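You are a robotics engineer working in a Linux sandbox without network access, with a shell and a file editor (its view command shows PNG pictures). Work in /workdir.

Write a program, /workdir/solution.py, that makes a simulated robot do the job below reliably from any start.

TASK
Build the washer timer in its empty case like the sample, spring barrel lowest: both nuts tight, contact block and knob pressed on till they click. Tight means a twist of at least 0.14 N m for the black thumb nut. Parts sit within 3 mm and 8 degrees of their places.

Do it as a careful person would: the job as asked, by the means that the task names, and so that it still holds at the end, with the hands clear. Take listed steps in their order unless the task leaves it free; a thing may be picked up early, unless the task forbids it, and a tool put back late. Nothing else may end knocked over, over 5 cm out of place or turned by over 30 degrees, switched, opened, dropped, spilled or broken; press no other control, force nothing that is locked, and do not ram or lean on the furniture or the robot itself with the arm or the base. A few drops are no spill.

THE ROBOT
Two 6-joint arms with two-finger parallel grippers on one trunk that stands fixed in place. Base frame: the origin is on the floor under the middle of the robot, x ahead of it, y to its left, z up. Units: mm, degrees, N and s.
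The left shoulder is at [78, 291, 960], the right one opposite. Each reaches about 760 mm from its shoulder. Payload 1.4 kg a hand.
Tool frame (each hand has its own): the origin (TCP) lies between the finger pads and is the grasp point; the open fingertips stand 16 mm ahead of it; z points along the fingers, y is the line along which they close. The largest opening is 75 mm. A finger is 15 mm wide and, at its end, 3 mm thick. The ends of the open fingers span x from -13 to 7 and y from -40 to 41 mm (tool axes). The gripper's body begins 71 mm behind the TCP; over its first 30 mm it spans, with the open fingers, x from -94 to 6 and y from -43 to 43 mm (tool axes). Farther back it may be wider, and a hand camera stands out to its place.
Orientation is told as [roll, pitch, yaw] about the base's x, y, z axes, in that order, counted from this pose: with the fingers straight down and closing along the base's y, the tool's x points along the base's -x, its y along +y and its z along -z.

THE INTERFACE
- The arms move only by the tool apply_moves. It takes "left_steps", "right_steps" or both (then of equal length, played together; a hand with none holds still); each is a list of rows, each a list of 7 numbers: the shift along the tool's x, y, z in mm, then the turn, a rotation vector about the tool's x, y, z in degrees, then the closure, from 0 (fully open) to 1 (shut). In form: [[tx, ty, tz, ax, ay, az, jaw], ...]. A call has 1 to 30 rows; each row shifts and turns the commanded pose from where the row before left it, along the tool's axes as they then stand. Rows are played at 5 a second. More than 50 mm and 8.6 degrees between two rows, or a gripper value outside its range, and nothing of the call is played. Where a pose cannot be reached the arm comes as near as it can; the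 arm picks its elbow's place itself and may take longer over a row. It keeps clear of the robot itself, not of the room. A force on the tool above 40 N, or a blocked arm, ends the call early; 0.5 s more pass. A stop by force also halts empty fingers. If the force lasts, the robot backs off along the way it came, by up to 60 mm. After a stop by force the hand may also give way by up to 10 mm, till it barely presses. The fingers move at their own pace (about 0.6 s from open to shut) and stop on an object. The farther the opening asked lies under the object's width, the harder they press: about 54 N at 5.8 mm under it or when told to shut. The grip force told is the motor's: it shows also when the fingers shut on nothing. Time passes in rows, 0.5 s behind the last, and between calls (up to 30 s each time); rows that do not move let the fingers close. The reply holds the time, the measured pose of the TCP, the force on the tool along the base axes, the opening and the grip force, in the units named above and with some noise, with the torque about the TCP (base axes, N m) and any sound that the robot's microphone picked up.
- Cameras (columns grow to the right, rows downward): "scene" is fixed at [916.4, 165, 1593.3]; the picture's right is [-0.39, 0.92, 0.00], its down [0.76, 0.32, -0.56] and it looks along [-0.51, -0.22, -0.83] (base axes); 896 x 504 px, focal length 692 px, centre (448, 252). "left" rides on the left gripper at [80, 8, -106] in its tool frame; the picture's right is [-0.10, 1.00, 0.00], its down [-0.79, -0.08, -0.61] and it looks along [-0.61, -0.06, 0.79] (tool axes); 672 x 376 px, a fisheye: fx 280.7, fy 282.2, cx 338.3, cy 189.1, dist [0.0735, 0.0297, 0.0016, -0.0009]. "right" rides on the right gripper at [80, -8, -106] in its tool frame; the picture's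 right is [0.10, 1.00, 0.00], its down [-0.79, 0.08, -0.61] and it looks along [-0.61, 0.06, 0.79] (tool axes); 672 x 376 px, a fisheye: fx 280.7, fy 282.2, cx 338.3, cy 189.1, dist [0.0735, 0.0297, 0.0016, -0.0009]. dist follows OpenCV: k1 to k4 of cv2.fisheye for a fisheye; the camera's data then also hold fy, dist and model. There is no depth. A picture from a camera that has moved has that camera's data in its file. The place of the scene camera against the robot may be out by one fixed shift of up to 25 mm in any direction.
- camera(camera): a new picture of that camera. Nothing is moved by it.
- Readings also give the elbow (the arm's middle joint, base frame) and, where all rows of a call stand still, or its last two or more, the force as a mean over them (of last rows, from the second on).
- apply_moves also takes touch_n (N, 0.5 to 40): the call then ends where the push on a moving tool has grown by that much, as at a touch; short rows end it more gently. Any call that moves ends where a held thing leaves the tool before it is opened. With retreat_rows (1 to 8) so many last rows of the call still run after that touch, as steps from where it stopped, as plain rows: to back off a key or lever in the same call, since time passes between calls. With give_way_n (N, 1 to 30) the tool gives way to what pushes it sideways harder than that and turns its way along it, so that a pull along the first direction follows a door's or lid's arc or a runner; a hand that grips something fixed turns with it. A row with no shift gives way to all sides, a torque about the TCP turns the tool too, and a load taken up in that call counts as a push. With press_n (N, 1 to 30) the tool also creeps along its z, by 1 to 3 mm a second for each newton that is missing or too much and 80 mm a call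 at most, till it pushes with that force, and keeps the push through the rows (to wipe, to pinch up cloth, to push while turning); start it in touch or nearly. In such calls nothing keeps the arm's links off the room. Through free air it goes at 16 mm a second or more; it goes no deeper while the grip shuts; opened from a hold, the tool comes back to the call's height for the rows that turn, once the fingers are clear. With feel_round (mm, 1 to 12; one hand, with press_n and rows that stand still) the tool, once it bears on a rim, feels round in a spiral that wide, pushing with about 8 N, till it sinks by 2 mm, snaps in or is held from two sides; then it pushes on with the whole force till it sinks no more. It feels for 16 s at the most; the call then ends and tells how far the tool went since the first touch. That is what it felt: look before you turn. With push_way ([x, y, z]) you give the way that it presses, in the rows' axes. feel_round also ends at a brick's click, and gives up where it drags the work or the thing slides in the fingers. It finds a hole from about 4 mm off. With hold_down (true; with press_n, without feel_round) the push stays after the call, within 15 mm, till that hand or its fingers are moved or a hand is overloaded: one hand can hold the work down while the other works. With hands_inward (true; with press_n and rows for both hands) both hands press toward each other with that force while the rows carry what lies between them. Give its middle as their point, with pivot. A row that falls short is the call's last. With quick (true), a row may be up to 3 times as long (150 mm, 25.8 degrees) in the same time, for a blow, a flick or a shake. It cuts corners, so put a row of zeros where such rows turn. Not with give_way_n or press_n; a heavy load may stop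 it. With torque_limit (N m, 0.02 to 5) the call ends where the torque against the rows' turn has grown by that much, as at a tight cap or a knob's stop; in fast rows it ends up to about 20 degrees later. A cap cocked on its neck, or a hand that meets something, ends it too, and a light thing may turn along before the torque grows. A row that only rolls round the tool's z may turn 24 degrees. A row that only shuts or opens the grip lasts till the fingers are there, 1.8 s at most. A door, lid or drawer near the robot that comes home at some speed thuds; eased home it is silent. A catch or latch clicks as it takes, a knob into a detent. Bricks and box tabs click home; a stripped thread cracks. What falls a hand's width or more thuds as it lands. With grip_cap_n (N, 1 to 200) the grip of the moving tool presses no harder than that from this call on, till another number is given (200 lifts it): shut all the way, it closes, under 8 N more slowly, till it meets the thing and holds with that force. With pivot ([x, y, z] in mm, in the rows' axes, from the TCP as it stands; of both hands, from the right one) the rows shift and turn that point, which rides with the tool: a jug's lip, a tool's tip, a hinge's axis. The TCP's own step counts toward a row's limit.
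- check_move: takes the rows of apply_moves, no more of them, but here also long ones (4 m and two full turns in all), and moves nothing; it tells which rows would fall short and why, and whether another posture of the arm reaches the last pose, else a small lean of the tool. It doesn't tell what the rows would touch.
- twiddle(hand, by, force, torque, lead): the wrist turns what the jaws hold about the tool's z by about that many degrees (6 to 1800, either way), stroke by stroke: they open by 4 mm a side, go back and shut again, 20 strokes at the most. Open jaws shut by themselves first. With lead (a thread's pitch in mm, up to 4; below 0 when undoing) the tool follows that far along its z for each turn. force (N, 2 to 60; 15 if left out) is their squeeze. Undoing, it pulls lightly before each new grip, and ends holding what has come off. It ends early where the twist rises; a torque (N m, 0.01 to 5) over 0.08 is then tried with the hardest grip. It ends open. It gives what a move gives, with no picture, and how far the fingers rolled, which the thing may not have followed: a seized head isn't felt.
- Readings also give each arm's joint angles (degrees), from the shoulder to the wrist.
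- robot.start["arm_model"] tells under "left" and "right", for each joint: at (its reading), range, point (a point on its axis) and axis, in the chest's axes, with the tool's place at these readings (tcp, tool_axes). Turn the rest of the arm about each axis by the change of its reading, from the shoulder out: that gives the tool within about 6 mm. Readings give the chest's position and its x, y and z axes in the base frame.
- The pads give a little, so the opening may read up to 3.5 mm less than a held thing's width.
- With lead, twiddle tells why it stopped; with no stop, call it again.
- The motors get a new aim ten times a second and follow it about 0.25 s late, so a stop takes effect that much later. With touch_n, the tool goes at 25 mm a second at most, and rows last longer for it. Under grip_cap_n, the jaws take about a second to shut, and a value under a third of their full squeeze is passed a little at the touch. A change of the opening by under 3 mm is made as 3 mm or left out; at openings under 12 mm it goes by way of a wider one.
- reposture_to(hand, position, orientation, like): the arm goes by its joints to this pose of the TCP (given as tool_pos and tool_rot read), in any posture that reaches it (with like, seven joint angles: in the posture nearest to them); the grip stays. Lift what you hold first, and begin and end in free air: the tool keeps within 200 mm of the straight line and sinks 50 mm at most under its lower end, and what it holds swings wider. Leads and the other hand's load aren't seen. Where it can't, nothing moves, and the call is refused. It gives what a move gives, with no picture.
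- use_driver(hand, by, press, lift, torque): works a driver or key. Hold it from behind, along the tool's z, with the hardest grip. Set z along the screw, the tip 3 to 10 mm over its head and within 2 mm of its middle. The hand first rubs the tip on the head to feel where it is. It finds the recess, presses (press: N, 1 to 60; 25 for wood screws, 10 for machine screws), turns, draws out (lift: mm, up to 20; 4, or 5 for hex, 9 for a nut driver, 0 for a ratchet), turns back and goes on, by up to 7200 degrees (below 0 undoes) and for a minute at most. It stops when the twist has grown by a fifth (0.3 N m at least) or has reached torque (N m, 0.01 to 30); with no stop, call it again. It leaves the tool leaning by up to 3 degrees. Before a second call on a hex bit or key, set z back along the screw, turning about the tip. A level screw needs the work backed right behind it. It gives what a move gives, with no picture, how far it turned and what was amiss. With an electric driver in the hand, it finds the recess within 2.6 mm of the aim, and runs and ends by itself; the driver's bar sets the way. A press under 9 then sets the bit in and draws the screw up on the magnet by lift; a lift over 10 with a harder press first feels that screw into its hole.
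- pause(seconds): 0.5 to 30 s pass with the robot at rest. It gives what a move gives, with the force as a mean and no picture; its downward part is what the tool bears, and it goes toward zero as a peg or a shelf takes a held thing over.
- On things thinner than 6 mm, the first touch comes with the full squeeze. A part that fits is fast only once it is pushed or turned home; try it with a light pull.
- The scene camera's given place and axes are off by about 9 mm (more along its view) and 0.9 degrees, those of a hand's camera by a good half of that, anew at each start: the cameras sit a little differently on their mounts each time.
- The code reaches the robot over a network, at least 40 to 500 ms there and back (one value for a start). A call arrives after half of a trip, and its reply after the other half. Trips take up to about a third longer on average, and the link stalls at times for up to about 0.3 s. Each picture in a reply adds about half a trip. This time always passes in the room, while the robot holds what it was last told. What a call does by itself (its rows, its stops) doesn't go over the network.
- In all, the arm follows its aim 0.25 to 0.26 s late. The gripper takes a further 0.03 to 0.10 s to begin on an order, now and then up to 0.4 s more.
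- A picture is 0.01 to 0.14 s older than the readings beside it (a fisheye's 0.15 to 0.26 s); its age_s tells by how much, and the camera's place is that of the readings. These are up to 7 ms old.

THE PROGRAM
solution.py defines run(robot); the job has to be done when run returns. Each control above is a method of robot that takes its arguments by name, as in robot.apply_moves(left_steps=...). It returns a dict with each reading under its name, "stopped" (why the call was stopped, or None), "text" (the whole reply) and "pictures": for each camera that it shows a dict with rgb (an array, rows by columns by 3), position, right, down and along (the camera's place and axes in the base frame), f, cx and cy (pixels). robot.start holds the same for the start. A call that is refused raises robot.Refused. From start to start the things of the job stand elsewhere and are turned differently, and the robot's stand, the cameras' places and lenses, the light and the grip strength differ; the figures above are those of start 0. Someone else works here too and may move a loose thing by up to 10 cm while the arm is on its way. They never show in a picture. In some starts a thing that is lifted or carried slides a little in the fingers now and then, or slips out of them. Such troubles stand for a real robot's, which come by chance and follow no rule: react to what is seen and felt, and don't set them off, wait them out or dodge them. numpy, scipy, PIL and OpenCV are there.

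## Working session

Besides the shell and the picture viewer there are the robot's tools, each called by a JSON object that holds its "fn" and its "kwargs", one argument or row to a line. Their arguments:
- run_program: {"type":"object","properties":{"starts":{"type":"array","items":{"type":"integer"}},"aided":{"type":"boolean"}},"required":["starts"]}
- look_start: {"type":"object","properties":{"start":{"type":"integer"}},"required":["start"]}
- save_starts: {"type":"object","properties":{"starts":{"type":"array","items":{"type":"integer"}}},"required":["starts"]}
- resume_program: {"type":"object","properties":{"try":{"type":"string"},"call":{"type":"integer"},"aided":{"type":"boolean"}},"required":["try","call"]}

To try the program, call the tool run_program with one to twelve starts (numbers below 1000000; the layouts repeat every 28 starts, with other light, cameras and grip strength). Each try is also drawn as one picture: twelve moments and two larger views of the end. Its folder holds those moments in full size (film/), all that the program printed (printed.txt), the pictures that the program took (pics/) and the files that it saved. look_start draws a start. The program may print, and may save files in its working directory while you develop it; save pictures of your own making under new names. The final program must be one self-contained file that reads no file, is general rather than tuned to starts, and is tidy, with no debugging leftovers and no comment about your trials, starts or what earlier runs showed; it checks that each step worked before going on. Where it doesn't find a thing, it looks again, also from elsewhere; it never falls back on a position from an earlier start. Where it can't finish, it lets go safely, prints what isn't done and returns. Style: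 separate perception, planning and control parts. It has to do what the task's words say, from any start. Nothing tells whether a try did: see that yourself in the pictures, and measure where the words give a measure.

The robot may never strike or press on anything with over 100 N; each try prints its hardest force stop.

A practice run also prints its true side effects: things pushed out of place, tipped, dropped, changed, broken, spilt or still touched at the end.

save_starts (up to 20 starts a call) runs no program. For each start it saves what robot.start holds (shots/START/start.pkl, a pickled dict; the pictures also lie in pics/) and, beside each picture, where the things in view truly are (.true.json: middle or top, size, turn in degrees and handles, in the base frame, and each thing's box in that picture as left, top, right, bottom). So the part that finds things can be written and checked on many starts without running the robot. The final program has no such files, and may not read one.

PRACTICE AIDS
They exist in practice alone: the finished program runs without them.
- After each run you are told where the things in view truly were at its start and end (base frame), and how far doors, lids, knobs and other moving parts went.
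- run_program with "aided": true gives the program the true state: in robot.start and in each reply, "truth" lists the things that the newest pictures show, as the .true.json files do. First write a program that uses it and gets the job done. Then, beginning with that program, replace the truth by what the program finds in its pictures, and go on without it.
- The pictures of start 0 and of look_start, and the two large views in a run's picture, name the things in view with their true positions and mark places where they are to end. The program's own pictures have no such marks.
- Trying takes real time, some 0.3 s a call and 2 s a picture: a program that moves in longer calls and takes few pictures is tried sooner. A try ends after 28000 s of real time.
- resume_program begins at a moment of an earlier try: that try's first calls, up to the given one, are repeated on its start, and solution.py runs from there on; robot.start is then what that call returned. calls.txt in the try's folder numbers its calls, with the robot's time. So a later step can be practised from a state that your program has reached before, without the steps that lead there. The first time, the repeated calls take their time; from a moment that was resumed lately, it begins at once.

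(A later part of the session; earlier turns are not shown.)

{"fn": "run_program", "kwargs": {
  "starts": [300,301,302,303,304,305,306,307,308,309],
  "aided": false
}}

```text
start 300: the program ran to its end; ended at 1291 s after 611 calls; force stops 0; side effects: none; picture: runs/042_start300/film.png
truly, at the start (base frame, mm): spring barrel middle [355.0, 169.0, 743.0], turned -142.0 degrees; white gear middle [440.0, -130.0, 745.0], turned 128.0 degrees; yellow gear middle [399.0, -59.0, 745.0], turned -79.0 degrees; blue gear middle [498.0, -178.0, 745.0], turned 135.0 degrees; brass gear middle [497.0, -40.0, 743.0], turned -41.0 degrees; switch cam middle [505.0, 72.0, 742.0], turned -60.0 degrees; timer top plate middle [651.0, -317.0, 750.0], turned -45.0 degrees; contact block middle [565.0, -208.0, 744.0], turned -142.0 degrees; black thumb nut middle [359.0, 13.0, 744.0], turned 54.0 degrees; black thumb nut middle [632.0, -190.0, 744.0], turned -88.0 degrees; timer knob middle [252.0, 130.0, 744.0], turned 18.0 degrees; soldering gun plug middle [242.0, 420.0, 773.0], turned -54.0 degrees; power strip switch middle [268.0, 438.0, 765.0], turned to 12.0 degrees (shut -12.0, open 12.0); fan cord middle [607.0, 202.0, 742.0]; soldering gun cord middle [282.0, 465.0, 758.0]; power strip middle [307.0, 467.0, 748.0], turned -54.0 degrees
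truly, at the end (base frame, mm): spring barrel middle [573.0, -88.0, 761.0], turned -145.0 degrees; white gear middle [620.0, -124.0, 762.0], turned 69.0 degrees; yellow gear middle [597.0, -120.0, 767.0], turned -128.0 degrees; blue gear middle [601.0, -96.0, 772.0], turned 169.0 degrees; brass gear middle [573.0, -89.0, 775.0], turned -52.0 degrees; switch cam middle [573.0, -89.0, 784.0], turned -62.0 degrees; timer top plate middle [589.0, -105.0, 793.0], turned -45.0 degrees; contact block middle [548.0, -114.0, 768.0], turned 135.0 degrees; black thumb nut middle [631.0, -147.0, 801.0], turned -77.0 degrees; black thumb nut middle [546.0, -62.0, 801.0], turned -172.0 degrees; timer knob middle [573.0, -89.0, 806.0], turned -94.0 degrees; soldering gun plug middle [242.0, 420.0, 773.0], turned -54.0 degrees; soldering gun cord middle [282.0, 465.0, 758.0]; power strip middle [307.0, 467.0, 748.0], turned -54.0 degrees; steel wire middle [457.0, 528.0, 782.0], turned -45.0 degrees; washer middle [486.0, 517.0, 781.0], turned -45.0 degrees
truly, parts that move: power strip switch turns from -12 (shut) to 12 (open) degrees: 12 at the start, 12 to 12 on the way, 12 at the end; red clip jaw turns from 0 (shut) to 28 (open) degrees: -0 at the start, -0 to -0 on the way, -0 at the end
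the right hand finds no place to look from
the timer is built

start 301: the program ran to its end; ended at 1135 s after 546 calls; force stops 0; side effects: none; picture: runs/042_start301/film.png
truly, at the start (base frame, mm): spring barrel middle [286.0, -174.0, 746.0], turned -3.0 degrees; white gear middle [413.0, -259.0, 745.0], turned -3.0 degrees; yellow gear middle [408.0, -188.0, 745.0], turned -21.0 degrees; blue gear middle [346.0, -290.0, 745.0], turned -58.0 degrees; brass gear middle [278.0, -12.0, 740.0], turned 76.0 degrees; switch cam middle [192.0, -439.0, 742.0], turned 91.0 degrees; timer top plate middle [236.0, -585.0, 750.0], turned -90.0 degrees; contact block middle [228.0, -102.0, 744.0], turned -128.0 degrees; black thumb nut middle [352.0, -484.0, 744.0], turned 62.0 degrees; black thumb nut middle [415.0, -382.0, 744.0], turned 113.0 degrees; timer knob middle [379.0, -46.0, 744.0], turned 19.0 degrees; soldering gun plug middle [468.0, 225.0, 773.0], turned -99.0 degrees; power strip switch middle [500.0, 220.0, 765.0], turned to 12.0 degrees (shut -12.0, open 12.0); soldering gun cord middle [529.0, 229.0, 758.0]; block battery middle [508.0, -440.0, 744.0], turned 100.0 degrees; block battery middle [508.0, -380.0, 744.0], turned 80.0 degrees
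truly, at the end (base frame, mm): spring barrel middle [342.0, -368.0, 761.0], turned -43.0 degrees; white gear middle [350.0, -427.0, 762.0], turned -114.0 degrees; yellow gear middle [337.0, -408.0, 767.0], turned -79.0 degrees; blue gear middle [357.0, -393.0, 772.0], turned 133.0 degrees; brass gear middle [342.0, -368.0, 775.0], turned -28.0 degrees; switch cam middle [342.0, -368.0, 784.0], turned 70.0 degrees; timer top plate middle [341.0, -389.0, 793.0], turned -90.0 degrees; contact block middle [307.0, -368.0, 768.0], turned 90.0 degrees; black thumb nut middle [342.0, -450.0, 801.0], turned 28.0 degrees; black thumb nut middle [342.0, -330.0, 801.0], turned 24.0 degrees; timer knob middle [342.0, -368.0, 806.0], turned -55.0 degrees; block battery middle [508.0, -440.0, 744.0], turned 100.0 degrees
truly, parts that move: power strip switch turns from -12 (shut) to 12 (open) degrees: 12 at the start, 12 to 12 on the way, 12 at the end
the switch cam is not between the fingers
the timer is built

start 302: the program ran to its end; ended at 1415 s after 652 calls; force stops 0; side effects: none; picture: runs/042_start302/film.png
truly, at the start (base frame, mm): spring barrel middle [541.0, -25.0, 746.0], turned -112.0 degrees; white gear middle [463.0, 210.0, 745.0], turned -6.0 degrees; yellow gear middle [431.0, 284.0, 745.0], turned 80.0 degrees; blue gear middle [395.0, 178.0, 745.0], turned -83.0 degrees; brass gear middle [246.0, 301.0, 740.0], turned 106.0 degrees; switch cam middle [500.0, 175.0, 742.0], turned -56.0 degrees; timer top plate middle [616.0, -141.0, 750.0], turned -45.0 degrees; contact block middle [326.0, 86.0, 744.0], turned -66.0 degrees; black thumb nut middle [264.0, 182.0, 744.0], turned 27.0 degrees; black thumb nut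 middle [443.0, 18.0, 744.0], turned -130.0 degrees; timer knob middle [337.0, 355.0, 744.0], turned 123.0 degrees; fan cord middle [572.0, 379.0, 742.0]; soldering gun plug middle [207.0, 596.0, 773.0], turned -54.0 degrees; power strip switch middle [233.0, 615.0, 765.0], turned to 12.0 degrees (shut -12.0, open 12.0)
truly, at the end (base frame, mm): spring barrel middle [538.0, 88.0, 761.0], turned -133.0 degrees; white gear middle [585.0, 52.0, 762.0], turned -35.0 degrees; yellow gear middle [562.0, 56.0, 767.0], turned 59.0 degrees; blue gear middle [566.0, 81.0, 772.0], turned -103.0 degrees; brass gear middle [537.0, 88.0, 775.0], turned 4.0 degrees; switch cam middle [538.0, 88.0, 784.0], turned -58.0 degrees; timer top plate middle [553.0, 73.0, 793.0], turned -45.0 degrees; contact block middle [513.0, 63.0, 768.0], turned 135.0 degrees; black thumb nut middle [595.0, 30.0, 801.0], turned -160.0 degrees; black thumb nut middle [511.0, 115.0, 801.0], turned -177.0 degrees; timer knob middle [537.0, 88.0, 806.0], turned 114.0 degrees; soldering gun plug middle [207.0, 596.0, 773.0], turned -54.0 degrees; power strip switch middle [233.0, 615.0, 765.0], turned to 12.0 degrees (shut -12.0, open 12.0); soldering gun cord middle [247.0, 642.0, 758.0]; power strip middle [272.0, 643.0, 748.0], turned -54.0 degrees; red analogue probe middle [387.0, 717.0, 784.0], turned -116.0 degrees
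truly, parts that move: power strip switch turns from -12 (shut) to 12 (open) degrees: 12 at the start, 12 to 12 on the way, 12 at the end
the right arm did not get where it was sent
the timer is built

start 303: the program ran to its end; ended at 1127 s after 462 calls; force stops 0; side effects: none; picture: runs/042_start303/film.png
truly, at the start (base frame, mm): spring barrel middle [293.0, -107.0, 746.0], turned -150.0 degrees; white gear middle [362.0, -61.0, 745.0], turned -24.0 degrees; yellow gear middle [377.0, -157.0, 745.0], turned -41.0 degrees; blue gear middle [441.0, -190.0, 745.0], turned -95.0 degrees; brass gear middle [297.0, 76.0, 740.0], turned -180.0 degrees; switch cam middle [285.0, -249.0, 742.0], turned -136.0 degrees; timer top plate middle [286.0, -485.0, 750.0], turned -90.0 degrees; contact block middle [428.0, 3.0, 744.0], turned 179.0 degrees; black thumb nut middle [234.0, -87.0, 744.0], turned -47.0 degrees; black thumb nut middle [298.0, -203.0, 744.0], turned 177.0 degrees; timer knob middle [252.0, -37.0, 747.0], turned -96.0 degrees; block battery middle [559.0, -280.0, 744.0], turned 80.0 degrees; block battery middle [559.0, -340.0, 744.0], turned 100.0 degrees; fan cord middle [623.0, -87.0, 742.0]; cartridge fuse middle [648.0, -280.0, 741.0], turned -90.0 degrees; cartridge fuse middle [648.0, -341.0, 741.0], turned -70.0 degrees
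truly, at the end (base frame, mm): spring barrel middle [392.0, -268.0, 761.0], turned 173.0 degrees; white gear middle [400.0, -327.0, 762.0], turned -52.0 degrees; yellow gear middle [387.0, -308.0, 767.0], turned -110.0 degrees; blue gear middle [407.0, -293.0, 772.0], turned 156.0 degrees; brass gear middle [392.0, -268.0, 775.0], turned -158.0 degrees; switch cam middle [392.0, -268.0, 784.0], turned 154.0 degrees; timer top plate middle [391.0, -289.0, 793.0], turned -90.0 degrees; contact block middle [357.0, -268.0, 768.0], turned 90.0 degrees; black thumb nut middle [392.0, -350.0, 801.0], turned -50.0 degrees; black thumb nut middle [392.0, -230.0, 801.0], turned 76.0 degrees; timer knob middle [392.0, -268.0, 806.0], turned -90.0 degrees
truly, parts that move: power strip switch turns from -12 (shut) to 12 (open) degrees: 12 at the start, 12 to 12 on the way, 12 at the end
the timer is built

start 304: the program ran to its end; ended at 1230 s after 522 calls; force stops 0; side effects: none; picture: runs/042_start304/film.png
truly, at the start (base frame, mm): spring barrel middle [435.0, 53.0, 743.0], turned 65.0 degrees; white gear middle [297.0, -190.0, 745.0], turned -118.0 degrees; yellow gear middle [263.0, -47.0, 745.0], turned -164.0 degrees; blue gear middle [390.0, -50.0, 745.0], turned 107.0 degrees; brass gear middle [463.0, -127.0, 743.0], turned -47.0 degrees; switch cam middle [356.0, -172.0, 742.0], turned -7.0 degrees; timer top plate middle [286.0, -485.0, 750.0], turned -90.0 degrees; contact block middle [361.0, -120.0, 744.0], turned 146.0 degrees; black thumb nut middle [400.0, -189.0, 744.0], turned 95.0 degrees; black thumb nut middle [272.0, -270.0, 744.0], turned 160.0 degrees; timer knob middle [296.0, 79.0, 744.0], turned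 89.0 degrees; soldering gun plug middle [518.0, 325.0, 773.0], turned -99.0 degrees; power strip switch middle [550.0, 320.0, 765.0], turned to 12.0 degrees (shut -12.0, open 12.0); block battery middle [558.0, -340.0, 744.0], turned 100.0 degrees; block battery middle [558.0, -280.0, 744.0], turned 80.0 degrees; soldering gun cord middle [579.0, 329.0, 758.0]
truly, at the end (base frame, mm): spring barrel middle [392.0, -268.0, 761.0], turned 45.0 degrees; white gear middle [400.0, -326.0, 762.0], turned -137.0 degrees; yellow gear middle [387.0, -308.0, 767.0], turned 75.0 degrees; blue gear middle [407.0, -293.0, 772.0], turned 86.0 degrees; brass gear middle [392.0, -268.0, 775.0], turned -117.0 degrees; switch cam middle [392.0, -268.0, 784.0], turned -8.0 degrees; timer top plate middle [392.0, -290.0, 793.0], turned -90.0 degrees; contact block middle [357.0, -268.0, 768.0], turned 90.0 degrees; black thumb nut middle [392.0, -230.0, 801.0], turned -19.0 degrees; black thumb nut middle [392.0, -350.0, 801.0], turned 160.0 degrees; timer knob middle [392.0, -268.0, 806.0], turned 62.0 degrees
truly, parts that move: power strip switch turns from -12 (shut) to 12 (open) degrees: 12 at the start, 12 to 12 on the way, 12 at the end
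the timer is built

start 305: the program ran to its end; ended at 499 s after 220 calls; force stops 0; side effects: none; picture: runs/042_start305/film.png
truly, at the start (base frame, mm): spring barrel middle [482.0, 143.0, 746.0], turned -166.0 degrees; white gear middle [358.0, 101.0, 745.0], turned -152.0 degrees; yellow gear middle [631.0, 15.0, 745.0], turned -16.0 degrees; blue gear middle [278.0, 328.0, 742.0], turned -94.0 degrees; brass gear middle [407.0, 172.0, 743.0], turned 38.0 degrees; switch cam middle [455.0, -37.0, 742.0], turned 114.0 degrees; timer top plate middle [581.0, -176.0, 750.0], turned -45.0 degrees; contact block middle [197.0, 287.0, 741.0], turned 110.0 degrees; black thumb nut middle [359.0, 280.0, 744.0], turned 33.0 degrees; black thumb nut middle [419.0, 34.0, 744.0], turned 57.0 degrees; timer knob middle [304.0, 77.0, 747.0], turned 145.0 degrees; fan cord middle [537.0, 344.0, 742.0]; fan plug middle [479.0, 542.0, 769.0], turned -55.0 degrees; soldering gun plug middle [171.0, 561.0, 773.0], turned -54.0 degrees; block battery middle [628.0, 162.0, 744.0], turned 125.0 degrees; power strip switch middle [198.0, 579.0, 765.0], turned to 12.0 degrees (shut -12.0, open 12.0)
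truly, at the end (base frame, mm): spring barrel middle [503.0, 52.0, 761.0], turned -156.0 degrees; white gear middle [549.0, 16.0, 762.0], turned -160.0 degrees; yellow gear middle [526.0, 21.0, 767.0], turned 34.0 degrees; blue gear middle [531.0, 45.0, 772.0], turned -53.0 degrees; brass gear middle [502.0, 52.0, 775.0], turned 39.0 degrees; switch cam middle [503.0, 52.0, 784.0], turned 126.0 degrees; timer top plate middle [581.0, -176.0, 750.0], turned -45.0 degrees; contact block middle [197.0, 287.0, 741.0], turned 110.0 degrees; black thumb nut middle [359.0, 280.0, 744.0], turned 33.0 degrees; black thumb nut middle [419.0, 34.0, 744.0], turned 57.0 degrees; timer knob middle [304.0, 77.0, 747.0], turned 145.0 degrees; soldering gun plug middle [171.0, 561.0, 773.0], turned -54.0 degrees; power strip switch middle [198.0, 579.0, 765.0], turned to 12.0 degrees (shut -12.0, open 12.0); soldering gun cord middle [212.0, 606.0, 758.0]; power strip middle [236.0, 608.0, 748.0], turned -54.0 degrees; steel wire middle [387.0, 669.0, 782.0], turned -45.0 degrees
truly, parts that move: power strip switch turns from -12 (shut) to 12 (open) degrees: 12 at the start, 12 to 12 on the way, 12 at the end
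the white gear lies elsewhere
no hand can take the contact block
no hand can take the contact block
no hand can take the contact block
no hand can take the contact block
no hand can take the contact block
no hand can take the contact block
no hand can take the contact block
no hand can take the contact block
no hand can take the contact block
no hand can take the contact block
no hand can take the contact block
no hand can take the contact block
no hand can take the contact block
no hand can take the contact block
not done: contact block, top plate, thumb nut, thumb nut, knob

start 306: the program ran to its end; ended at 1715 s after 693 calls; force stops 0; side effects: none; picture: runs/042_start306/film.png
truly, at the start (base frame, mm): spring barrel middle [239.0, -242.0, 746.0], turned 13.0 degrees; white gear middle [364.0, -272.0, 745.0], turned -139.0 degrees; yellow gear middle [305.0, -249.0, 745.0], turned -156.0 degrees; blue gear middle [263.0, -109.0, 745.0], turned 94.0 degrees; brass gear middle [291.0, -14.0, 740.0], turned -32.0 degrees; switch cam middle [200.0, -311.0, 742.0], turned -107.0 degrees; timer top plate middle [238.0, -585.0, 750.0], turned -89.0 degrees; contact block middle [256.0, -319.0, 744.0], turned 91.0 degrees; black thumb nut middle [198.0, -81.0, 741.0], turned -99.0 degrees; black thumb nut middle [294.0, -495.0, 744.0], turned 137.0 degrees; timer knob middle [408.0, -193.0, 747.0], turned 9.0 degrees; block battery middle [508.0, -440.0, 744.0], turned 100.0 degrees; block battery middle [508.0, -380.0, 744.0], turned 80.0 degrees; soldering gun plug middle [468.0, 225.0, 773.0], turned -99.0 degrees; power strip switch middle [500.0, 220.0, 765.0], turned to 12.0 degrees (shut -12.0, open 12.0); soldering gun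 cord middle [529.0, 229.0, 758.0]
truly, at the end (base frame, mm): spring barrel middle [342.0, -368.0, 761.0], turned -37.0 degrees; white gear middle [350.0, -427.0, 762.0], turned 112.0 degrees; yellow gear middle [337.0, -408.0, 767.0], turned 116.0 degrees; blue gear middle [357.0, -393.0, 772.0], turned -86.0 degrees; brass gear middle [342.0, -368.0, 775.0], turned -143.0 degrees; switch cam middle [342.0, -368.0, 784.0], turned -110.0 degrees; timer top plate middle [341.0, -389.0, 793.0], turned -90.0 degrees; contact block middle [307.0, -368.0, 768.0], turned 90.0 degrees; black thumb nut middle [74.0, -140.0, 56.0], turned -157.0 degrees; black thumb nut middle [342.0, -450.0, 801.0], turned 110.0 degrees; timer knob middle [408.0, -193.0, 747.0], turned 9.0 degrees; block battery middle [508.0, -440.0, 744.0], turned 100.0 degrees; block battery middle [508.0, -380.0, 744.0], turned 80.0 degrees
truly, parts that move: power strip switch turns from -12 (shut) to 12 (open) degrees: 12 at the start, 12 to 12 on the way, 12 at the end
the thumb nut lies elsewhere
the right arm did not get where it was sent
the right arm did not get where it was sent
the right arm did not get where it was sent
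the thumb nut lies elsewhere
the right arm did not get where it was sent
the right arm did not get where it was sent
the right arm did not get where it was sent
the thumb nut is not where it was seen
the thumb nut is nowhere to be seen
not done: thumb nut, knob

start 307: the program ran to its end; ended at 1455 s after 628 calls; force stops 0; side effects: none; picture: runs/042_start307/film.png
truly, at the start (base frame, mm): spring barrel middle [441.0, 112.0, 746.0], turned -48.0 degrees; white gear middle [364.0, 108.0, 745.0], turned -47.0 degrees; yellow gear middle [401.0, 18.0, 745.0], turned -92.0 degrees; blue gear middle [402.0, 183.0, 745.0], turned -34.0 degrees; brass gear middle [300.0, 233.0, 740.0], turned 139.0 degrees; switch cam middle [495.0, -82.0, 742.0], turned -131.0 degrees; timer top plate middle [616.0, -211.0, 750.0], turned -45.0 degrees; contact block middle [314.0, 134.0, 744.0], turned 53.0 degrees; black thumb nut middle [350.0, 42.0, 744.0], turned -12.0 degrees; black thumb nut middle [533.0, -153.0, 744.0], turned -160.0 degrees; timer knob middle [267.0, 62.0, 747.0], turned 19.0 degrees; fan cord middle [572.0, 309.0, 742.0]; block battery middle [663.0, 127.0, 744.0], turned 125.0 degrees; soldering gun plug middle [207.0, 526.0, 773.0], turned -54.0 degrees
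truly, at the end (base frame, mm): spring barrel middle [538.0, 18.0, 761.0], turned -56.0 degrees; white gear middle [585.0, -19.0, 762.0], turned -68.0 degrees; yellow gear middle [562.0, -14.0, 767.0], turned -91.0 degrees; blue gear middle [566.0, 11.0, 772.0], turned -15.0 degrees; brass gear middle [537.0, 17.0, 775.0], turned 58.0 degrees; switch cam middle [537.0, 17.0, 784.0], turned -123.0 degrees; timer top plate middle [554.0, 2.0, 793.0], turned -45.0 degrees; contact block middle [513.0, -8.0, 768.0], turned 134.0 degrees; black thumb nut middle [595.0, -41.0, 801.0], turned -97.0 degrees; black thumb nut middle [511.0, 44.0, 801.0], turned 158.0 degrees; timer knob middle [537.0, 17.0, 806.0], turned 95.0 degrees; soldering gun plug middle [207.0, 526.0, 773.0], turned -54.0 degrees; power strip switch middle [233.0, 544.0, 765.0], turned to 12.0 degrees (shut -12.0, open 12.0); soldering gun cord middle [247.0, 571.0, 758.0]; power strip middle [271.0, 573.0, 748.0], turned -54.0 degrees; red analogue probe middle [387.0, 647.0, 784.0], turned -116.0 degrees
truly, parts that move: power strip switch turns from -12 (shut) to 12 (open) degrees: 12 at the start, 12 to 12 on the way, 12 at the end
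the timer is built

start 308: the program ran to its end; ended at 1373 s after 699 calls; force stops 0; side effects: none; picture: runs/042_start308/film.png
truly, at the start (base frame, mm): spring barrel middle [315.0, 193.0, 743.0], turned 23.0 degrees; white gear middle [253.0, 128.0, 742.0], turned 133.0 degrees; yellow gear middle [368.0, 233.0, 742.0], turned -129.0 degrees; blue gear middle [370.0, 79.0, 745.0], turned 65.0 degrees; brass gear middle [473.0, -28.0, 743.0], turned -104.0 degrees; switch cam middle [378.0, 5.0, 742.0], turned 67.0 degrees; timer top plate middle [651.0, -247.0, 750.0], turned -45.0 degrees; contact block middle [456.0, 198.0, 744.0], turned -159.0 degrees; black thumb nut middle [506.0, -123.0, 744.0], turned 152.0 degrees; black thumb nut middle [622.0, -145.0, 744.0], turned 106.0 degrees; timer knob middle [459.0, 77.0, 747.0], turned -59.0 degrees; fan cord middle [607.0, 273.0, 742.0]; soldering gun plug middle [242.0, 490.0, 773.0], turned -54.0 degrees; power strip switch middle [268.0, 509.0, 765.0], turned to 12.0 degrees (shut -12.0, open 12.0)
truly, at the end (base frame, mm): spring barrel middle [573.0, -18.0, 761.0], turned 28.0 degrees; white gear middle [620.0, -54.0, 762.0], turned 173.0 degrees; yellow gear middle [597.0, -50.0, 767.0], turned -138.0 degrees; blue gear middle [601.0, -25.0, 772.0], turned 86.0 degrees; brass gear middle [573.0, -18.0, 775.0], turned -111.0 degrees; switch cam middle [573.0, -18.0, 784.0], turned 56.0 degrees; timer top plate middle [589.0, -33.0, 793.0], turned -45.0 degrees; contact block middle [548.0, -43.0, 768.0], turned 134.0 degrees; black thumb nut middle [631.0, -76.0, 801.0], turned 51.0 degrees; black thumb nut middle [546.0, 9.0, 801.0], turned 90.0 degrees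; timer knob middle [573.0, -18.0, 806.0], turned -97.0 degrees; soldering gun plug middle [242.0, 490.0, 773.0], turned -54.0 degrees; power strip switch middle [268.0, 509.0, 765.0], turned to 12.0 degrees (shut -12.0, open 12.0); soldering gun cord middle [282.0, 536.0, 758.0]; power strip middle [307.0, 538.0, 748.0], turned -54.0 degrees; red multimeter probe middle [250.0, 697.0, 739.0], turned 115.0 degrees
truly, parts that move: power strip switch turns from -12 (shut) to 12 (open) degrees: 12 at the start, 12 to 12 on the way, 12 at the end
the white gear is not between the fingers
the timer is built

start 309: the program ran to its end; ended at 1464 s after 755 calls; force stops 0; side effects: none; picture: runs/042_start309/film.png
truly, at the start (base frame, mm): spring barrel middle [449.0, 131.0, 746.0], turned 7.0 degrees; white gear middle [398.0, 96.0, 745.0], turned -29.0 degrees; yellow gear middle [444.0, -8.0, 745.0], turned -17.0 degrees; blue gear middle [304.0, 176.0, 744.0], turned 146.0 degrees; brass gear middle [288.0, 257.0, 740.0], turned -79.0 degrees; switch cam middle [333.0, 45.0, 742.0], turned 12.0 degrees; timer top plate middle [616.0, -211.0, 750.0], turned -45.0 degrees; contact block middle [514.0, -64.0, 744.0], turned 54.0 degrees; black thumb nut middle [267.0, 98.0, 744.0], turned -73.0 degrees; black thumb nut middle [575.0, -106.0, 744.0], turned -170.0 degrees; timer knob middle [398.0, 173.0, 747.0], turned -31.0 degrees; fan cord middle [572.0, 309.0, 742.0]
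truly, at the end (base frame, mm): spring barrel middle [538.0, 17.0, 761.0], turned -4.0 degrees; white gear middle [585.0, -19.0, 762.0], turned -39.0 degrees; yellow gear middle [562.0, -15.0, 767.0], turned -26.0 degrees; blue gear middle [566.0, 10.0, 772.0], turned -169.0 degrees; brass gear middle [538.0, 18.0, 775.0], turned -39.0 degrees; switch cam middle [538.0, 17.0, 784.0], turned 22.0 degrees; timer top plate middle [553.0, 2.0, 793.0], turned -45.0 degrees; contact block middle [513.0, -8.0, 768.0], turned 135.0 degrees; black thumb nut middle [595.0, -41.0, 801.0], turned 61.0 degrees; black thumb nut middle [511.0, 44.0, 801.0], turned -65.0 degrees; timer knob middle [537.0, 17.0, 806.0], turned -60.0 degrees; soldering gun plug middle [207.0, 526.0, 773.0], turned -54.0 degrees; power strip switch middle [233.0, 544.0, 765.0], turned to 12.0 degrees (shut -12.0, open 12.0); soldering gun cord middle [247.0, 571.0, 758.0]; power strip middle [271.0, 573.0, 748.0], turned -54.0 degrees; red analogue probe middle [387.0, 647.0, 784.0], turned -116.0 degrees
truly, parts that move: power strip switch turns from -12 (shut) to 12 (open) degrees: 12 at the start, 12 to 12 on the way, 12 at the end
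the contact block does not go on
the timer is built
```

```bash
cd /workdir; cat src/35_planning.py; cat dev/feas.py | head -70
```

```text
# ======================================================================================
# Planning: room for the hand, grips and routes
# ======================================================================================

class Relief:
    """The heights of the things on the table, each widened by several margins."""
    MARGINS = (1.5, 3, 5, 8, 22)
    CRAMP = np.array([np.inf, 5, 2, 0.7, 0, 0])     # the cost of keeping only so many of the margins
    CORNER, SIZE = np.array([-400, -500]), np.array([700, 1200])
    CLUTTER = Solid([(148, 200, -500, 700, 0, 20, "unknown"), (200, 300, -500, 700, 0, 40, "unknown")])

    def __init__(self, bodies):
        height = np.full(self.SIZE[::-1], -20, np.float32)
        hulls = [moved(pose, hull) for solid, pose in (*bodies, (self.CLUTTER, HERE)) if solid is not TRUNK
                 for hull in solid.hulls()]
        for hull in sorted(hulls, key=lambda points: points[:, 2].max()):
            if hull[:, 2].max() > 0.5:
                cv2.fillConvexPoly(height, cv2.convexHull(self._cells(hull)), float(hull[:, 2].max()))
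        discs = (cv2.getStructuringElement(cv2.MORPH_ELLIPSE, (2 * int(m) + 1,) * 2) for m in self.MARGINS)
        self.layers = np.stack([cv2.dilate(height, disc) for disc in discs], -1)
        self.layers[..., -1] = np.maximum(self.layers[..., -1], 12)

    def _cells(self, points):
        return np.clip(np.round(points[..., :2]) - self.CORNER, 0, self.SIZE - 1).astype(np.int32)

    def depths(self, points):
        """How deep a set of points lies in the things, for each margin."""
        cells = self._cells(points)
        return (self.layers[cells[..., 1], cells[..., 0]] - points[..., 2:].astype(np.float32)).max(-2)

    def cramp(self, points):
        return self.CRAMP[(self.depths(points) < -1).sum(-1)]

    def rise(self, points):
        """How far a set of points has to be raised to move sideways freely."""
        return np.maximum(self.depths(points)[..., -1] + 8, 0)


TRUNK_ROOM = 10.0


def trunk_gap(points):
    """How near a set of points in the base frame comes to the trunk."""
    return length(points - np.clip(points, *TRUNK.boxes[0].T)).min(-1)


def overhang(points):
    """How far a set of points in the base frame has to go forward before it can rise past the trunk."""
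    front, side, top = TRUNK.boxes[0, :, 1] + TRUNK_ROOM
    under = (np.abs(points[..., 1]) < side) & (points[..., 2] < top)
    return np.maximum((front + TRUNK_ROOM - points[..., 0]) * under, 0).max(-1)


def way_out(model, points):
    """The shift that takes a set of points from under the trunk."""
    return overhang(moved(inverse(model.base()), points))[..., None] * model.base()[:3, 0]


def trunk_costs(model, tools, hand):
    """What the trunk adds to the cost of bringing the hand down to each tool pose."""
    tools = inverse(model.base()) @ tools
    costs, near = np.zeros(len(tools)), np.flatnonzero(tools[:, 0, 3] < 400)
    points = moved(tools[near], hand[near])
    out = overhang(points)[:, None, None]
    gap = np.min([trunk_gap(points + out * (share, 0, 0) + height * UP)
                  for share, height in ((0, 0), (0, 20), (0.5, 35))], 0)
    hidden = trunk_gap(moved(raised(tools[near], 15), np.linspace(CAMERA_AT, FINGERTIP, 12)))
    costs[near] = np.where(gap < TRUNK_ROOM, np.inf, (np.maximum(25 - gap, 0) / 10) ** 2)
    costs[near] += out[:, 0, 0] / 30 + np.maximum(12 - hidden, 0) / 6
    return costs


def strain(model, tools):
    """The cost of the arm's posture at tool poses; inf where it cannot or should not go."""
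    joints = model.joints_for(tools, rounds=2)
    elbow = joints[..., ELBOW] + min(model.state[model.OFFSET][ELBOW], 0)
    spare = np.minimum(joints - model.chain.limits[:, 0], model.chain.limits[:, 1] - joints).min(-1)
    outriggers = moved(inverse(model.base()) @ tools, [CAMERA_AT, (-44, 0, -166), (-94, 0, -90)])
    off_arms = (outriggers[..., 0] > 150).all(-1)
    cost = (np.maximum(48 - elbow, 0) / 10) ** 2 + (np.maximum(15 - spare, 0) / 8) ** 2
    cost += ((joints[..., 4] - 90) / 50) ** 2 + 10 * (elbow < 28)
    return np.where((elbow > 23) & (elbow < 150) & (spare > 5) & off_arms, cost, np.inf)


def softness(model, tools):
    """How far the commanded pose has to lie off each tool pose to press downwards with a newton."""
    pose, axes, points = model.chain.walk(model.joints_for(tools, rounds=1))
    rates = np.cross(axes, pose[..., None, :3, 3] - points)
    return length(np.sum(rates * np.radians(rates[..., 2] / STIFFNESS)[..., None], -2))


def above_ground(tools, hand):
    """The tool poses, raised where the hand would reach into the mat or the table."""
    lowest = np.sum(tools[..., None, 2, :3] * hand, -1).min(-1) + tools[..., 2, 3]
    return shifted(tools, np.maximum(ground_at(tools[..., :3, 3]) + 0.2 - lowest, 0)[..., None] * UP)


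def pose_costs(model, tools, openings, relief):
    """What it costs to bring the hand down to each tool pose; inf where that cannot be done."""
    flat, openings = tools.reshape(-1, 4, 4), np.broadcast_to(openings, tools.shape[:-2]).ravel()
    costs = np.full(len(flat), np.inf)
    steep = np.flatnonzero((flat[:, 2, 2] < -0.55) & (np.abs(flat[:, 2, 1]) < 0.4))
    for k in np.array_split(steep, len(steep) // 600 + 1):
        cost = strain(model, flat[k])
        k, cost = k[np.isfinite(cost)], cost[np.isfinite(cost)]
        if len(k):
            hand = hand_points(openings[k])
            low = above_ground(flat[k], hand)
            points = moved(low, hand)
            high = shifted(low, np.maximum(relief.rise(points), 30)[:, None] * UP + way_out(model, points))
            tilt = np.degrees(np.arcsin(-low[:, 2, 0]))
            cost = np.maximum(cost, strain(model, high)) + relief.cramp(points) + ((tilt - 10) / 28) ** 2
            cost += (np.maximum(18 - points[:, SHUT_HAND[:, 3] == 0, 2].min(1), 0) / 10) ** 2
            cost += trunk_costs(model, low, hand)
            costs[k] = np.where(low[:, 2, 3] - flat[k, 2, 3] < 4, cost, np.inf)
    return costs.reshape(tools.shape[:-2])


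@dataclass
class Transfer:
    """One arm takes a part with one grip and puts it somewhere."""
    side: str
    grip: np.ndarray        # the tool in the part's frame
    width: float            # of the part, between the fingers
    room: float             # how much wider the fingers open around it
    start: np.ndarray       # the part's poses
    end: np.ndarray
    final: bool             # the end is the part's seat
    cost: float             # of the whole route


TRANSFER_COST = 3.0
ASKEW_COST = 8.0    # a part that is taken askew sits askew in the fingers
FINGER_ROOM, LEAST_ROOM = 12.0, 4.5
SOFT_ARM = 6.0      # mm per N; an arm that gives much more counts as blocked before a push fit clicks
WEDGING = -2.0      # a finger that goes into a narrow gap shoves the part aside
WEDGING_COST = 6.0


def turns_of(part, step):
    return upright(np.zeros(3), np.arange(0.0, 360, step if part.round else 360))


def grip_costs(part, places, models, relief, room=FINGER_ROOM, step=10):
    """The costs of holding a part, by place, arm, turn and grip."""
    tools = places[:, None, None] @ turns_of(part, step)[:, None] @ part.grips
    return np.stack([pose_costs(model, tools, part.widths + room, relief) for model in models.values()], 1)


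def is_hemmed_in(part, models, relief):
    return grip_costs(part, part.pose[None], models, relief).min() > 7


def resting_places(part, relief):
    """Poses in which a part can be put down on the mat between two transfers."""
    grid = ground_grid((-140, -130), (50, 270), 10).reshape(-1, 3)
    spots, rings = [], ALL_ROUND[:, :3, 0] * np.tile([36, 18], 18)[:, None]
    for spot in grid[relief.depths(grid[:, None] + rings)[:, 3] < 0]:
        if all(length(spot - other) > 45 for other in spots):
            spots.append(spot)
    spots = upright(np.reshape(spots, (-1, 3)))
    if part.round:
        return spots
    stances = [LYING, LEANING] if part.kind == "block" else [HERE]
    places = (spots[:, None, None] @ ALL_ROUND[::2, None] @ np.array(stances)).reshape(-1, 4, 4)
    outline = moved(places, part.solid.points[::4])
    return places[(relief.depths(outline)[:, 3] < 0) & (ground_at(outline) == 0).all(-1)]


def shunning(shunned, side, tools):
    """What it adds to the cost of tool poses that transfers have gone wrong near them."""
    failed = [place @ move.grip for move in shunned if move.side == side for place in (move.start, move.end)]
    return sum(2 * np.exp(-(length(step_of(inverse(tool) @ tools)) / 25) ** 2) for tool in failed)


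def cheapest(moves):
    return min((move for move in moves if np.isfinite(move.cost)), key=lambda move: move.cost, default=None)


def plan_transfer(part, models, relief, shunned=(), room=FINGER_ROOM, aside=False):
    """The first transfer of the cheapest route of a part to its seat; None if there is no route.

    models holds the ArmModel of each side; shunned lists earlier transfers that went wrong; aside asks
    for a route by way of a resting place.
    """
    step = 10 if room == FINGER_ROOM else 5
    sides, turns, places = list(models), turns_of(part, step), np.array([part.pose, part.seat])
    costs = grip_costs(part, places[:1], models, relief, room, step)
    if not np.isfinite(costs.min()):
        return None
    costs = np.concatenate([costs, grip_costs(part, places[1:], models, relief, max(room, LEAST_ROOM), step)])
    if not part.round:
        square = np.abs(part.grips[:, :2, 1]).max(1) > 0.99
        awkward = (length(part.grips[:, :2, 3]) / 30) ** 2 + (part.kind == "block") * (part.grips[:, 2, 0] / 0.55) ** 4
        costs[1] += np.where(square, awkward, np.inf)
    if part.fastening == "click":
        tools = part.seat @ turns[:, None] @ part.grips
        costs[1] += [(softness(model, tools) / SOFT_ARM) ** 6 for model in models.values()]
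    for k, side in enumerate(sides):
        costs[:, k] += shunning(shunned, side, places[:, None, None] @ turns[:, None] @ part.grips)
    askew = lies_askew(part, part.pose)
    if aside or askew or costs.min(2).sum(0).min() > TRANSFER_COST + 2:
        rests = resting_places(part, relief)
        rests = rests[length(step_of(inverse(part.pose) @ rests)) > 15]
        places = np.concatenate([places, rests])
        costs = np.concatenate([costs, grip_costs(part, rests, models, relief, step=step)])

    best = costs.min(2)
    to_go = np.where(np.arange(len(places)) == 1, 0, np.inf)
    for _ in range(3):
        onward = (best + to_go[:, None, None]).min(0)
        to_go = np.minimum(to_go, (best + onward).min((1, 2)) + TRANSFER_COST)
    totals = best[0] + best + to_go[:, None, None] + TRANSFER_COST
    totals[1] += ASKEW_COST * askew
    totals[:1 + aside] = np.inf
    if not np.isfinite(totals.min()):
        return None
    place, side, grip = np.unravel_index(totals.argmin(), totals.shape)
    start, end = (places[k] @ turns[costs[k, side, :, grip].argmin()] for k in (0, place))
    return Transfer(sides[side], part.grips[grip], part.widths[grip], max(room, LEAST_ROOM), start, end, place == 1,
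                    totals.min() + WEDGING_COST * (room < 0))


def plan_righting(part, models, relief, shunned=()):
    """A transfer that takes a toppled part by its rim and tips it back as far as it can; None if there is none."""
    _, _, radius, low, high = max(part.solid.cylinders, key=lambda cylinder: cylinder[2])
    grips, width = grips_all_round((0, 0, (low + high) / 2), 180), 2 * (radius + part.ripple) + part.teeth
    starts = turned(part.pose, np.arange(0.0, 360, 360 if part.has_heading(part.pose) else 15))
    leans = np.maximum(lean_of(part.pose) - np.array([0, 70, 80, 90, 100]), 0)
    stances = ALL_ROUND[::3, None] @ raised(np.array([leaning(part.solid, lean) for lean in leans]), 2)
    ends = (resting_places(part, relief)[:, None, None] @ stances).reshape(-1, 4, 4)
    transfers = []
    for side, model in models.items():
        taking = pose_costs(model, starts[:, None] @ grips, width + FINGER_ROOM, relief)
        taking += shunning(shunned, side, starts[:, None] @ grips)
        for grip, costs in zip(grips, taking.T):
            if np.isfinite(costs.min()):
                putting = pose_costs(model, ends @ grip, width + FINGER_ROOM, relief) + lean_of(ends) / 2.5
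                transfers.append(Transfer(side, grip, width, FINGER_ROOM, starts[costs.argmin()],
                                          ends[putting.argmin()], False, costs.min() + putting.min()))
    return cheapest(transfers)


def plan_laying_flat(part, models, relief, shunned=()):
    """A transfer that takes the top plate where it lies propped and lays it on the mat; None if there is none."""
    square = np.concatenate([upright((0, y, 0), heading) @ pinches(0, TILTS[::2])
                             for heading in (-90, 90) for y in range(-60, 61, 10)])
    width, ends, transfers = part.widths[0], resting_places(part, relief), []
    for side, model in models.items():
        for roll in range(-30, 31, 6):
            grips = frame(turn((0, roll, 0))) @ raised(square, 1 - width / 2 * np.sin(np.radians(abs(roll))))
            tools = part.pose @ grips
            taking = pose_costs(model, tools, width + FINGER_ROOM, relief) + shunning(shunned, side, tools)
            taking += (roll / 15) ** 2 + (tools[:, 2, 1] / 0.2) ** 2 + (grips[:, 1, 3] / 50) ** 2
            for k in np.argsort(taking)[:min(np.isfinite(taking).sum(), 8)]:
                putting = pose_costs(model, ends @ square[k], width + FINGER_ROOM, relief)
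                transfers += [Transfer(side, grips[k], width, FINGER_ROOM, part.pose, end, False, taking[k] + cost)
                              for end, cost in zip(ends, putting)]
    return cheapest(transfers)


@dataclass
class Pull:
    """One arm hooks a part from behind with its fingers a little open and draws it over the mat."""
    side: str
    opening: float
    hook: np.ndarray        # the tool behind the part
    way: np.ndarray         # the shift of the part
    cost: float             # with the transfer that follows


HOOK_GAP = 6.0
FLIPPING_COST = 30.0    # a part that is drawn over the edge of the mat may flip


def hooks(part, bearing, opening):
    """Tool poses in which the backs of the fingers can draw a part along a bearing, and how awkward each is."""
    grid = np.meshgrid(np.arange(15.0, 51, 5), np.arange(-20.0, 21, 10), np.arange(-16.0, 17, 8), (-0.5, 0, 0.5))
    tilt, skew, roll, aside = (values.ravel() for values in grid)
    corners = moved(part.pose, part.corners)
    tip = np.array([*corners.mean(0)[:2], 0.7 * corners[:, 2].min() + 0.3 * corners[:, 2].max()])
    facing = about_z(bearing + 180 + skew)
    forward, across = facing[:, :, 0], facing[:, :, 1]
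    beyond = ((forward + np.outer(np.tan(np.radians(tilt)), UP)) @ (corners - tip).T).max(1)
    axes = facing @ turn(np.outer(roll, (1, 0, 0))) @ tool_axes(tilt, 0.0)
    tips = tip + beyond[:, None] * forward + opening * aside[:, None] * across
    return frame(axes, tips - axes @ FINGERTIP), (skew / 20) ** 2 + (roll / 12) ** 2 + 16 * np.abs(aside)


def plan_pull(part, models, relief, later):
    """The cheapest pull that brings a part to where a hand can take it among the later things, or None."""
    middle = moved(part.pose, part.solid.middle)
    core = middle + 0.7 * (moved(part.pose, part.solid.points) - middle)
    opening = 0.7 * length(part.corners[:, :2]).max()
    stations, pulls = np.arange(-HOOK_GAP, 190, 9), []
    for bearing in np.arange(0.0, 360, 5):
        ways = stations[:, None] * about_z(bearing)[:, 0]
        ways = ways[:1 + np.cumprod(relief.depths(core + ways[1:, None])[:, 0] < 0).sum()]
        over_edge = np.maximum.accumulate(np.mean(ground_at(core + ways[:, None]) != ground_at(middle), -1))
        tools, awkward = hooks(part, bearing, opening)
        tools = shifted(tools, ways[:, None])
        for side, model in models.items():
            usable = np.isfinite(pose_costs(model, tools[0], opening, relief))
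            if len(ways) > 4 and usable.any():
                costs = np.maximum.accumulate(pose_costs(model, tools[:, usable], opening, relief)) + awkward[usable]
                costs += (stations[:len(ways)] / 80 + FLIPPING_COST * over_edge + 2.5 * TRANSFER_COST)[:, None]
                pulls += [Pull(side, opening, tools[0, usable][costs[k].argmin()], ways[k], costs[k].min())
                          for k in range(4, len(ways), 3)]
    pulls = sorted((pull for pull in pulls if np.isfinite(pull.cost)), key=lambda pull: pull.cost)[:40]
    for pull in pulls:
        pull.cost += grip_costs(part, shifted(part.pose, pull.way)[None], models, later).min()
    return cheapest(pulls)


def plan_move(part, models, relief, failed, later=None):
    """The next Transfer or Pull for a part, or None; given the relief of later things, it is only moved clear."""
    shunned, aside = [move for move in failed if isinstance(move, Transfer)], later is not None
    if part.is_toppled(part.pose):
        return (plan_righting if part.round else plan_laying_flat)(part, models, relief, shunned)
    transfer = plan_transfer(part, models, relief, shunned, FINGER_ROOM, aside)
    if transfer is not None and len(failed) < 4 and not is_hemmed_in(part, models, relief):
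        return transfer
    for room in (LEAST_ROOM, WEDGING):
        transfer = transfer or plan_transfer(part, models, relief, shunned, room, aside)
    pull = plan_pull(part, models, relief, later or relief) if part.pose[2, 3] < 7 else None
    moves = sorted(filter(None, (transfer, pull)), key=lambda move: move.cost)
    return moves[len(failed) // 2 % len(moves)] if moves else None


@dataclass
class Strokes:
    """How an arm turns a nut: with one grip, from the first heading down to the last."""
    side: str
    seat: np.ndarray
    grip: np.ndarray
    first: float
    last: float

    def tools(self, headings):
        return turned(self.seat, headings) @ self.grip

    def arc(self, start, end):
        return self.tools(np.linspace(start, end, int(abs(end - start) / 14) + 2))

    def heading_of(self, tool):
        middle = (self.first + self.last) / 2
        return middle + wrapped(yaw_of(level_axes(tool)) - middle)


def plan_strokes(nut, models, relief):
    """The longest strokes that an arm can make on a nut on its stud; None if there are none."""
    headings = np.arange(-360.0, 360, 5)
    grips = pinches(4)
    tools = turned(nut.seat, headings)[:, None] @ grips
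    best, strokes = 0, None
    for side, model in models.items():
        costs = pose_costs(model, tools, nut.widths[0] + FINGER_ROOM, relief)
        for grip, cost in zip(grips, costs.T):
            for steps in range(6, 37, 2):
                worst = np.lib.stride_tricks.sliding_window_view(cost, steps + 1).max(1)
                worth = steps / (worst.min() + 4)
                if worth > best:
                    last = headings[worst.argmin()]
                    best, strokes = worth, Strokes(side, nut.seat, grip, last + 5 * steps, last)
    return strokes


def plan_view(model, mount, bodies, target, distance, elevation, swing=0.0):
    """A tool pose whose camera looks at a target as nearly as the arm allows from a distance and an elevation;
    swing turns the line of sight away from that from the shoulder."""
    bearing = np.degrees(np.arctan2(*(target - model.shoulder_at)[1::-1])) + swing
    changes = np.stack(np.meshgrid(np.arange(-40, 301, 20), np.arange(-30, 31, 5), np.arange(-60, 61, 10)), -1)
    farther, steeper, aside = changes.reshape(-1, 3).T
    sight = mount[:3, :3] @ turn((13, 0, 0)) @ UP      # passes over the fingertips
    axes = tool_axes(np.degrees(np.arcsin(sight[2])) - elevation - steeper, bearing + aside)
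    eyes = target - (distance + farther)[:, None] * (axes @ sight)
    tools = frame(axes, eyes - axes @ mount[:3, 3])
    to_base, relief, hand = inverse(model.base()), Relief(bodies), hand_points(FULL_OPENING)
    costs = strain(model, tools) + (farther / 50) ** 2 + (steeper / 10) ** 2 + (aside / 20) ** 2
    costs += (np.maximum(TRUNK.boxes[0, 0, 1] + 40 - moved(to_base, eyes)[:, 0], 0) / 12) ** 2
    for k in np.argsort(costs)[:np.isfinite(costs).sum()]:
        if relief.rise(moved(raised(tools[k], -25), hand)) or trunk_gap(moved(to_base @ tools[k], hand)) < 25:
            continue
        if cast(bodies, eyes[k], unit(target - eyes[k])[None])[0][0] > length(target - eyes[k]) - 35:
            return tools[k]
    return None
"""first-move costs of all parts in all layouts (direct grip cost at the start pose, three rooms)"""
exec(open('/workdir/dev/plans.py').read().split("if __name__")[0])
var=sys.argv[1]
if var=='slim':
    import re
    src=open('/workdir/src/15_things.py').read()
    f=src[src.index('def shut_hand'):src.index('SHUT_HAND = ')].replace('(-FINGERTIP[2], -HEEL[2], 50), (FINGERTIP[0], HEEL[0], -95)','(-FINGERTIP[2], -HEEL[2], 19, 50), (FINGERTIP[0], HEEL[0], -44, -95)')
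    exec(f); SHUT_HAND=shut_hand()
for s in map(int,sys.argv[2:]):
    W,models,stand=setup(s); out=[]; t0=time.time()
    for i,p in enumerate(W.parts):
        rel=Relief(W.bodies(p))
        c=grip_costs(p,p.pose[None],models,rel).min()
        if c>6:
            c2=grip_costs(p,p.pose[None],models,rel,4.5,5).min()
            out.append(f'{p.name[:5]}({p.pose[0,3]:.0f},{p.pose[1,3]:.0f}) {c:.0f}/{c2:.0f}')
        p.pose=p.seat
    print(s,f'{time.time()-t0:.0f}s',' | '.join(out),flush=True)
```

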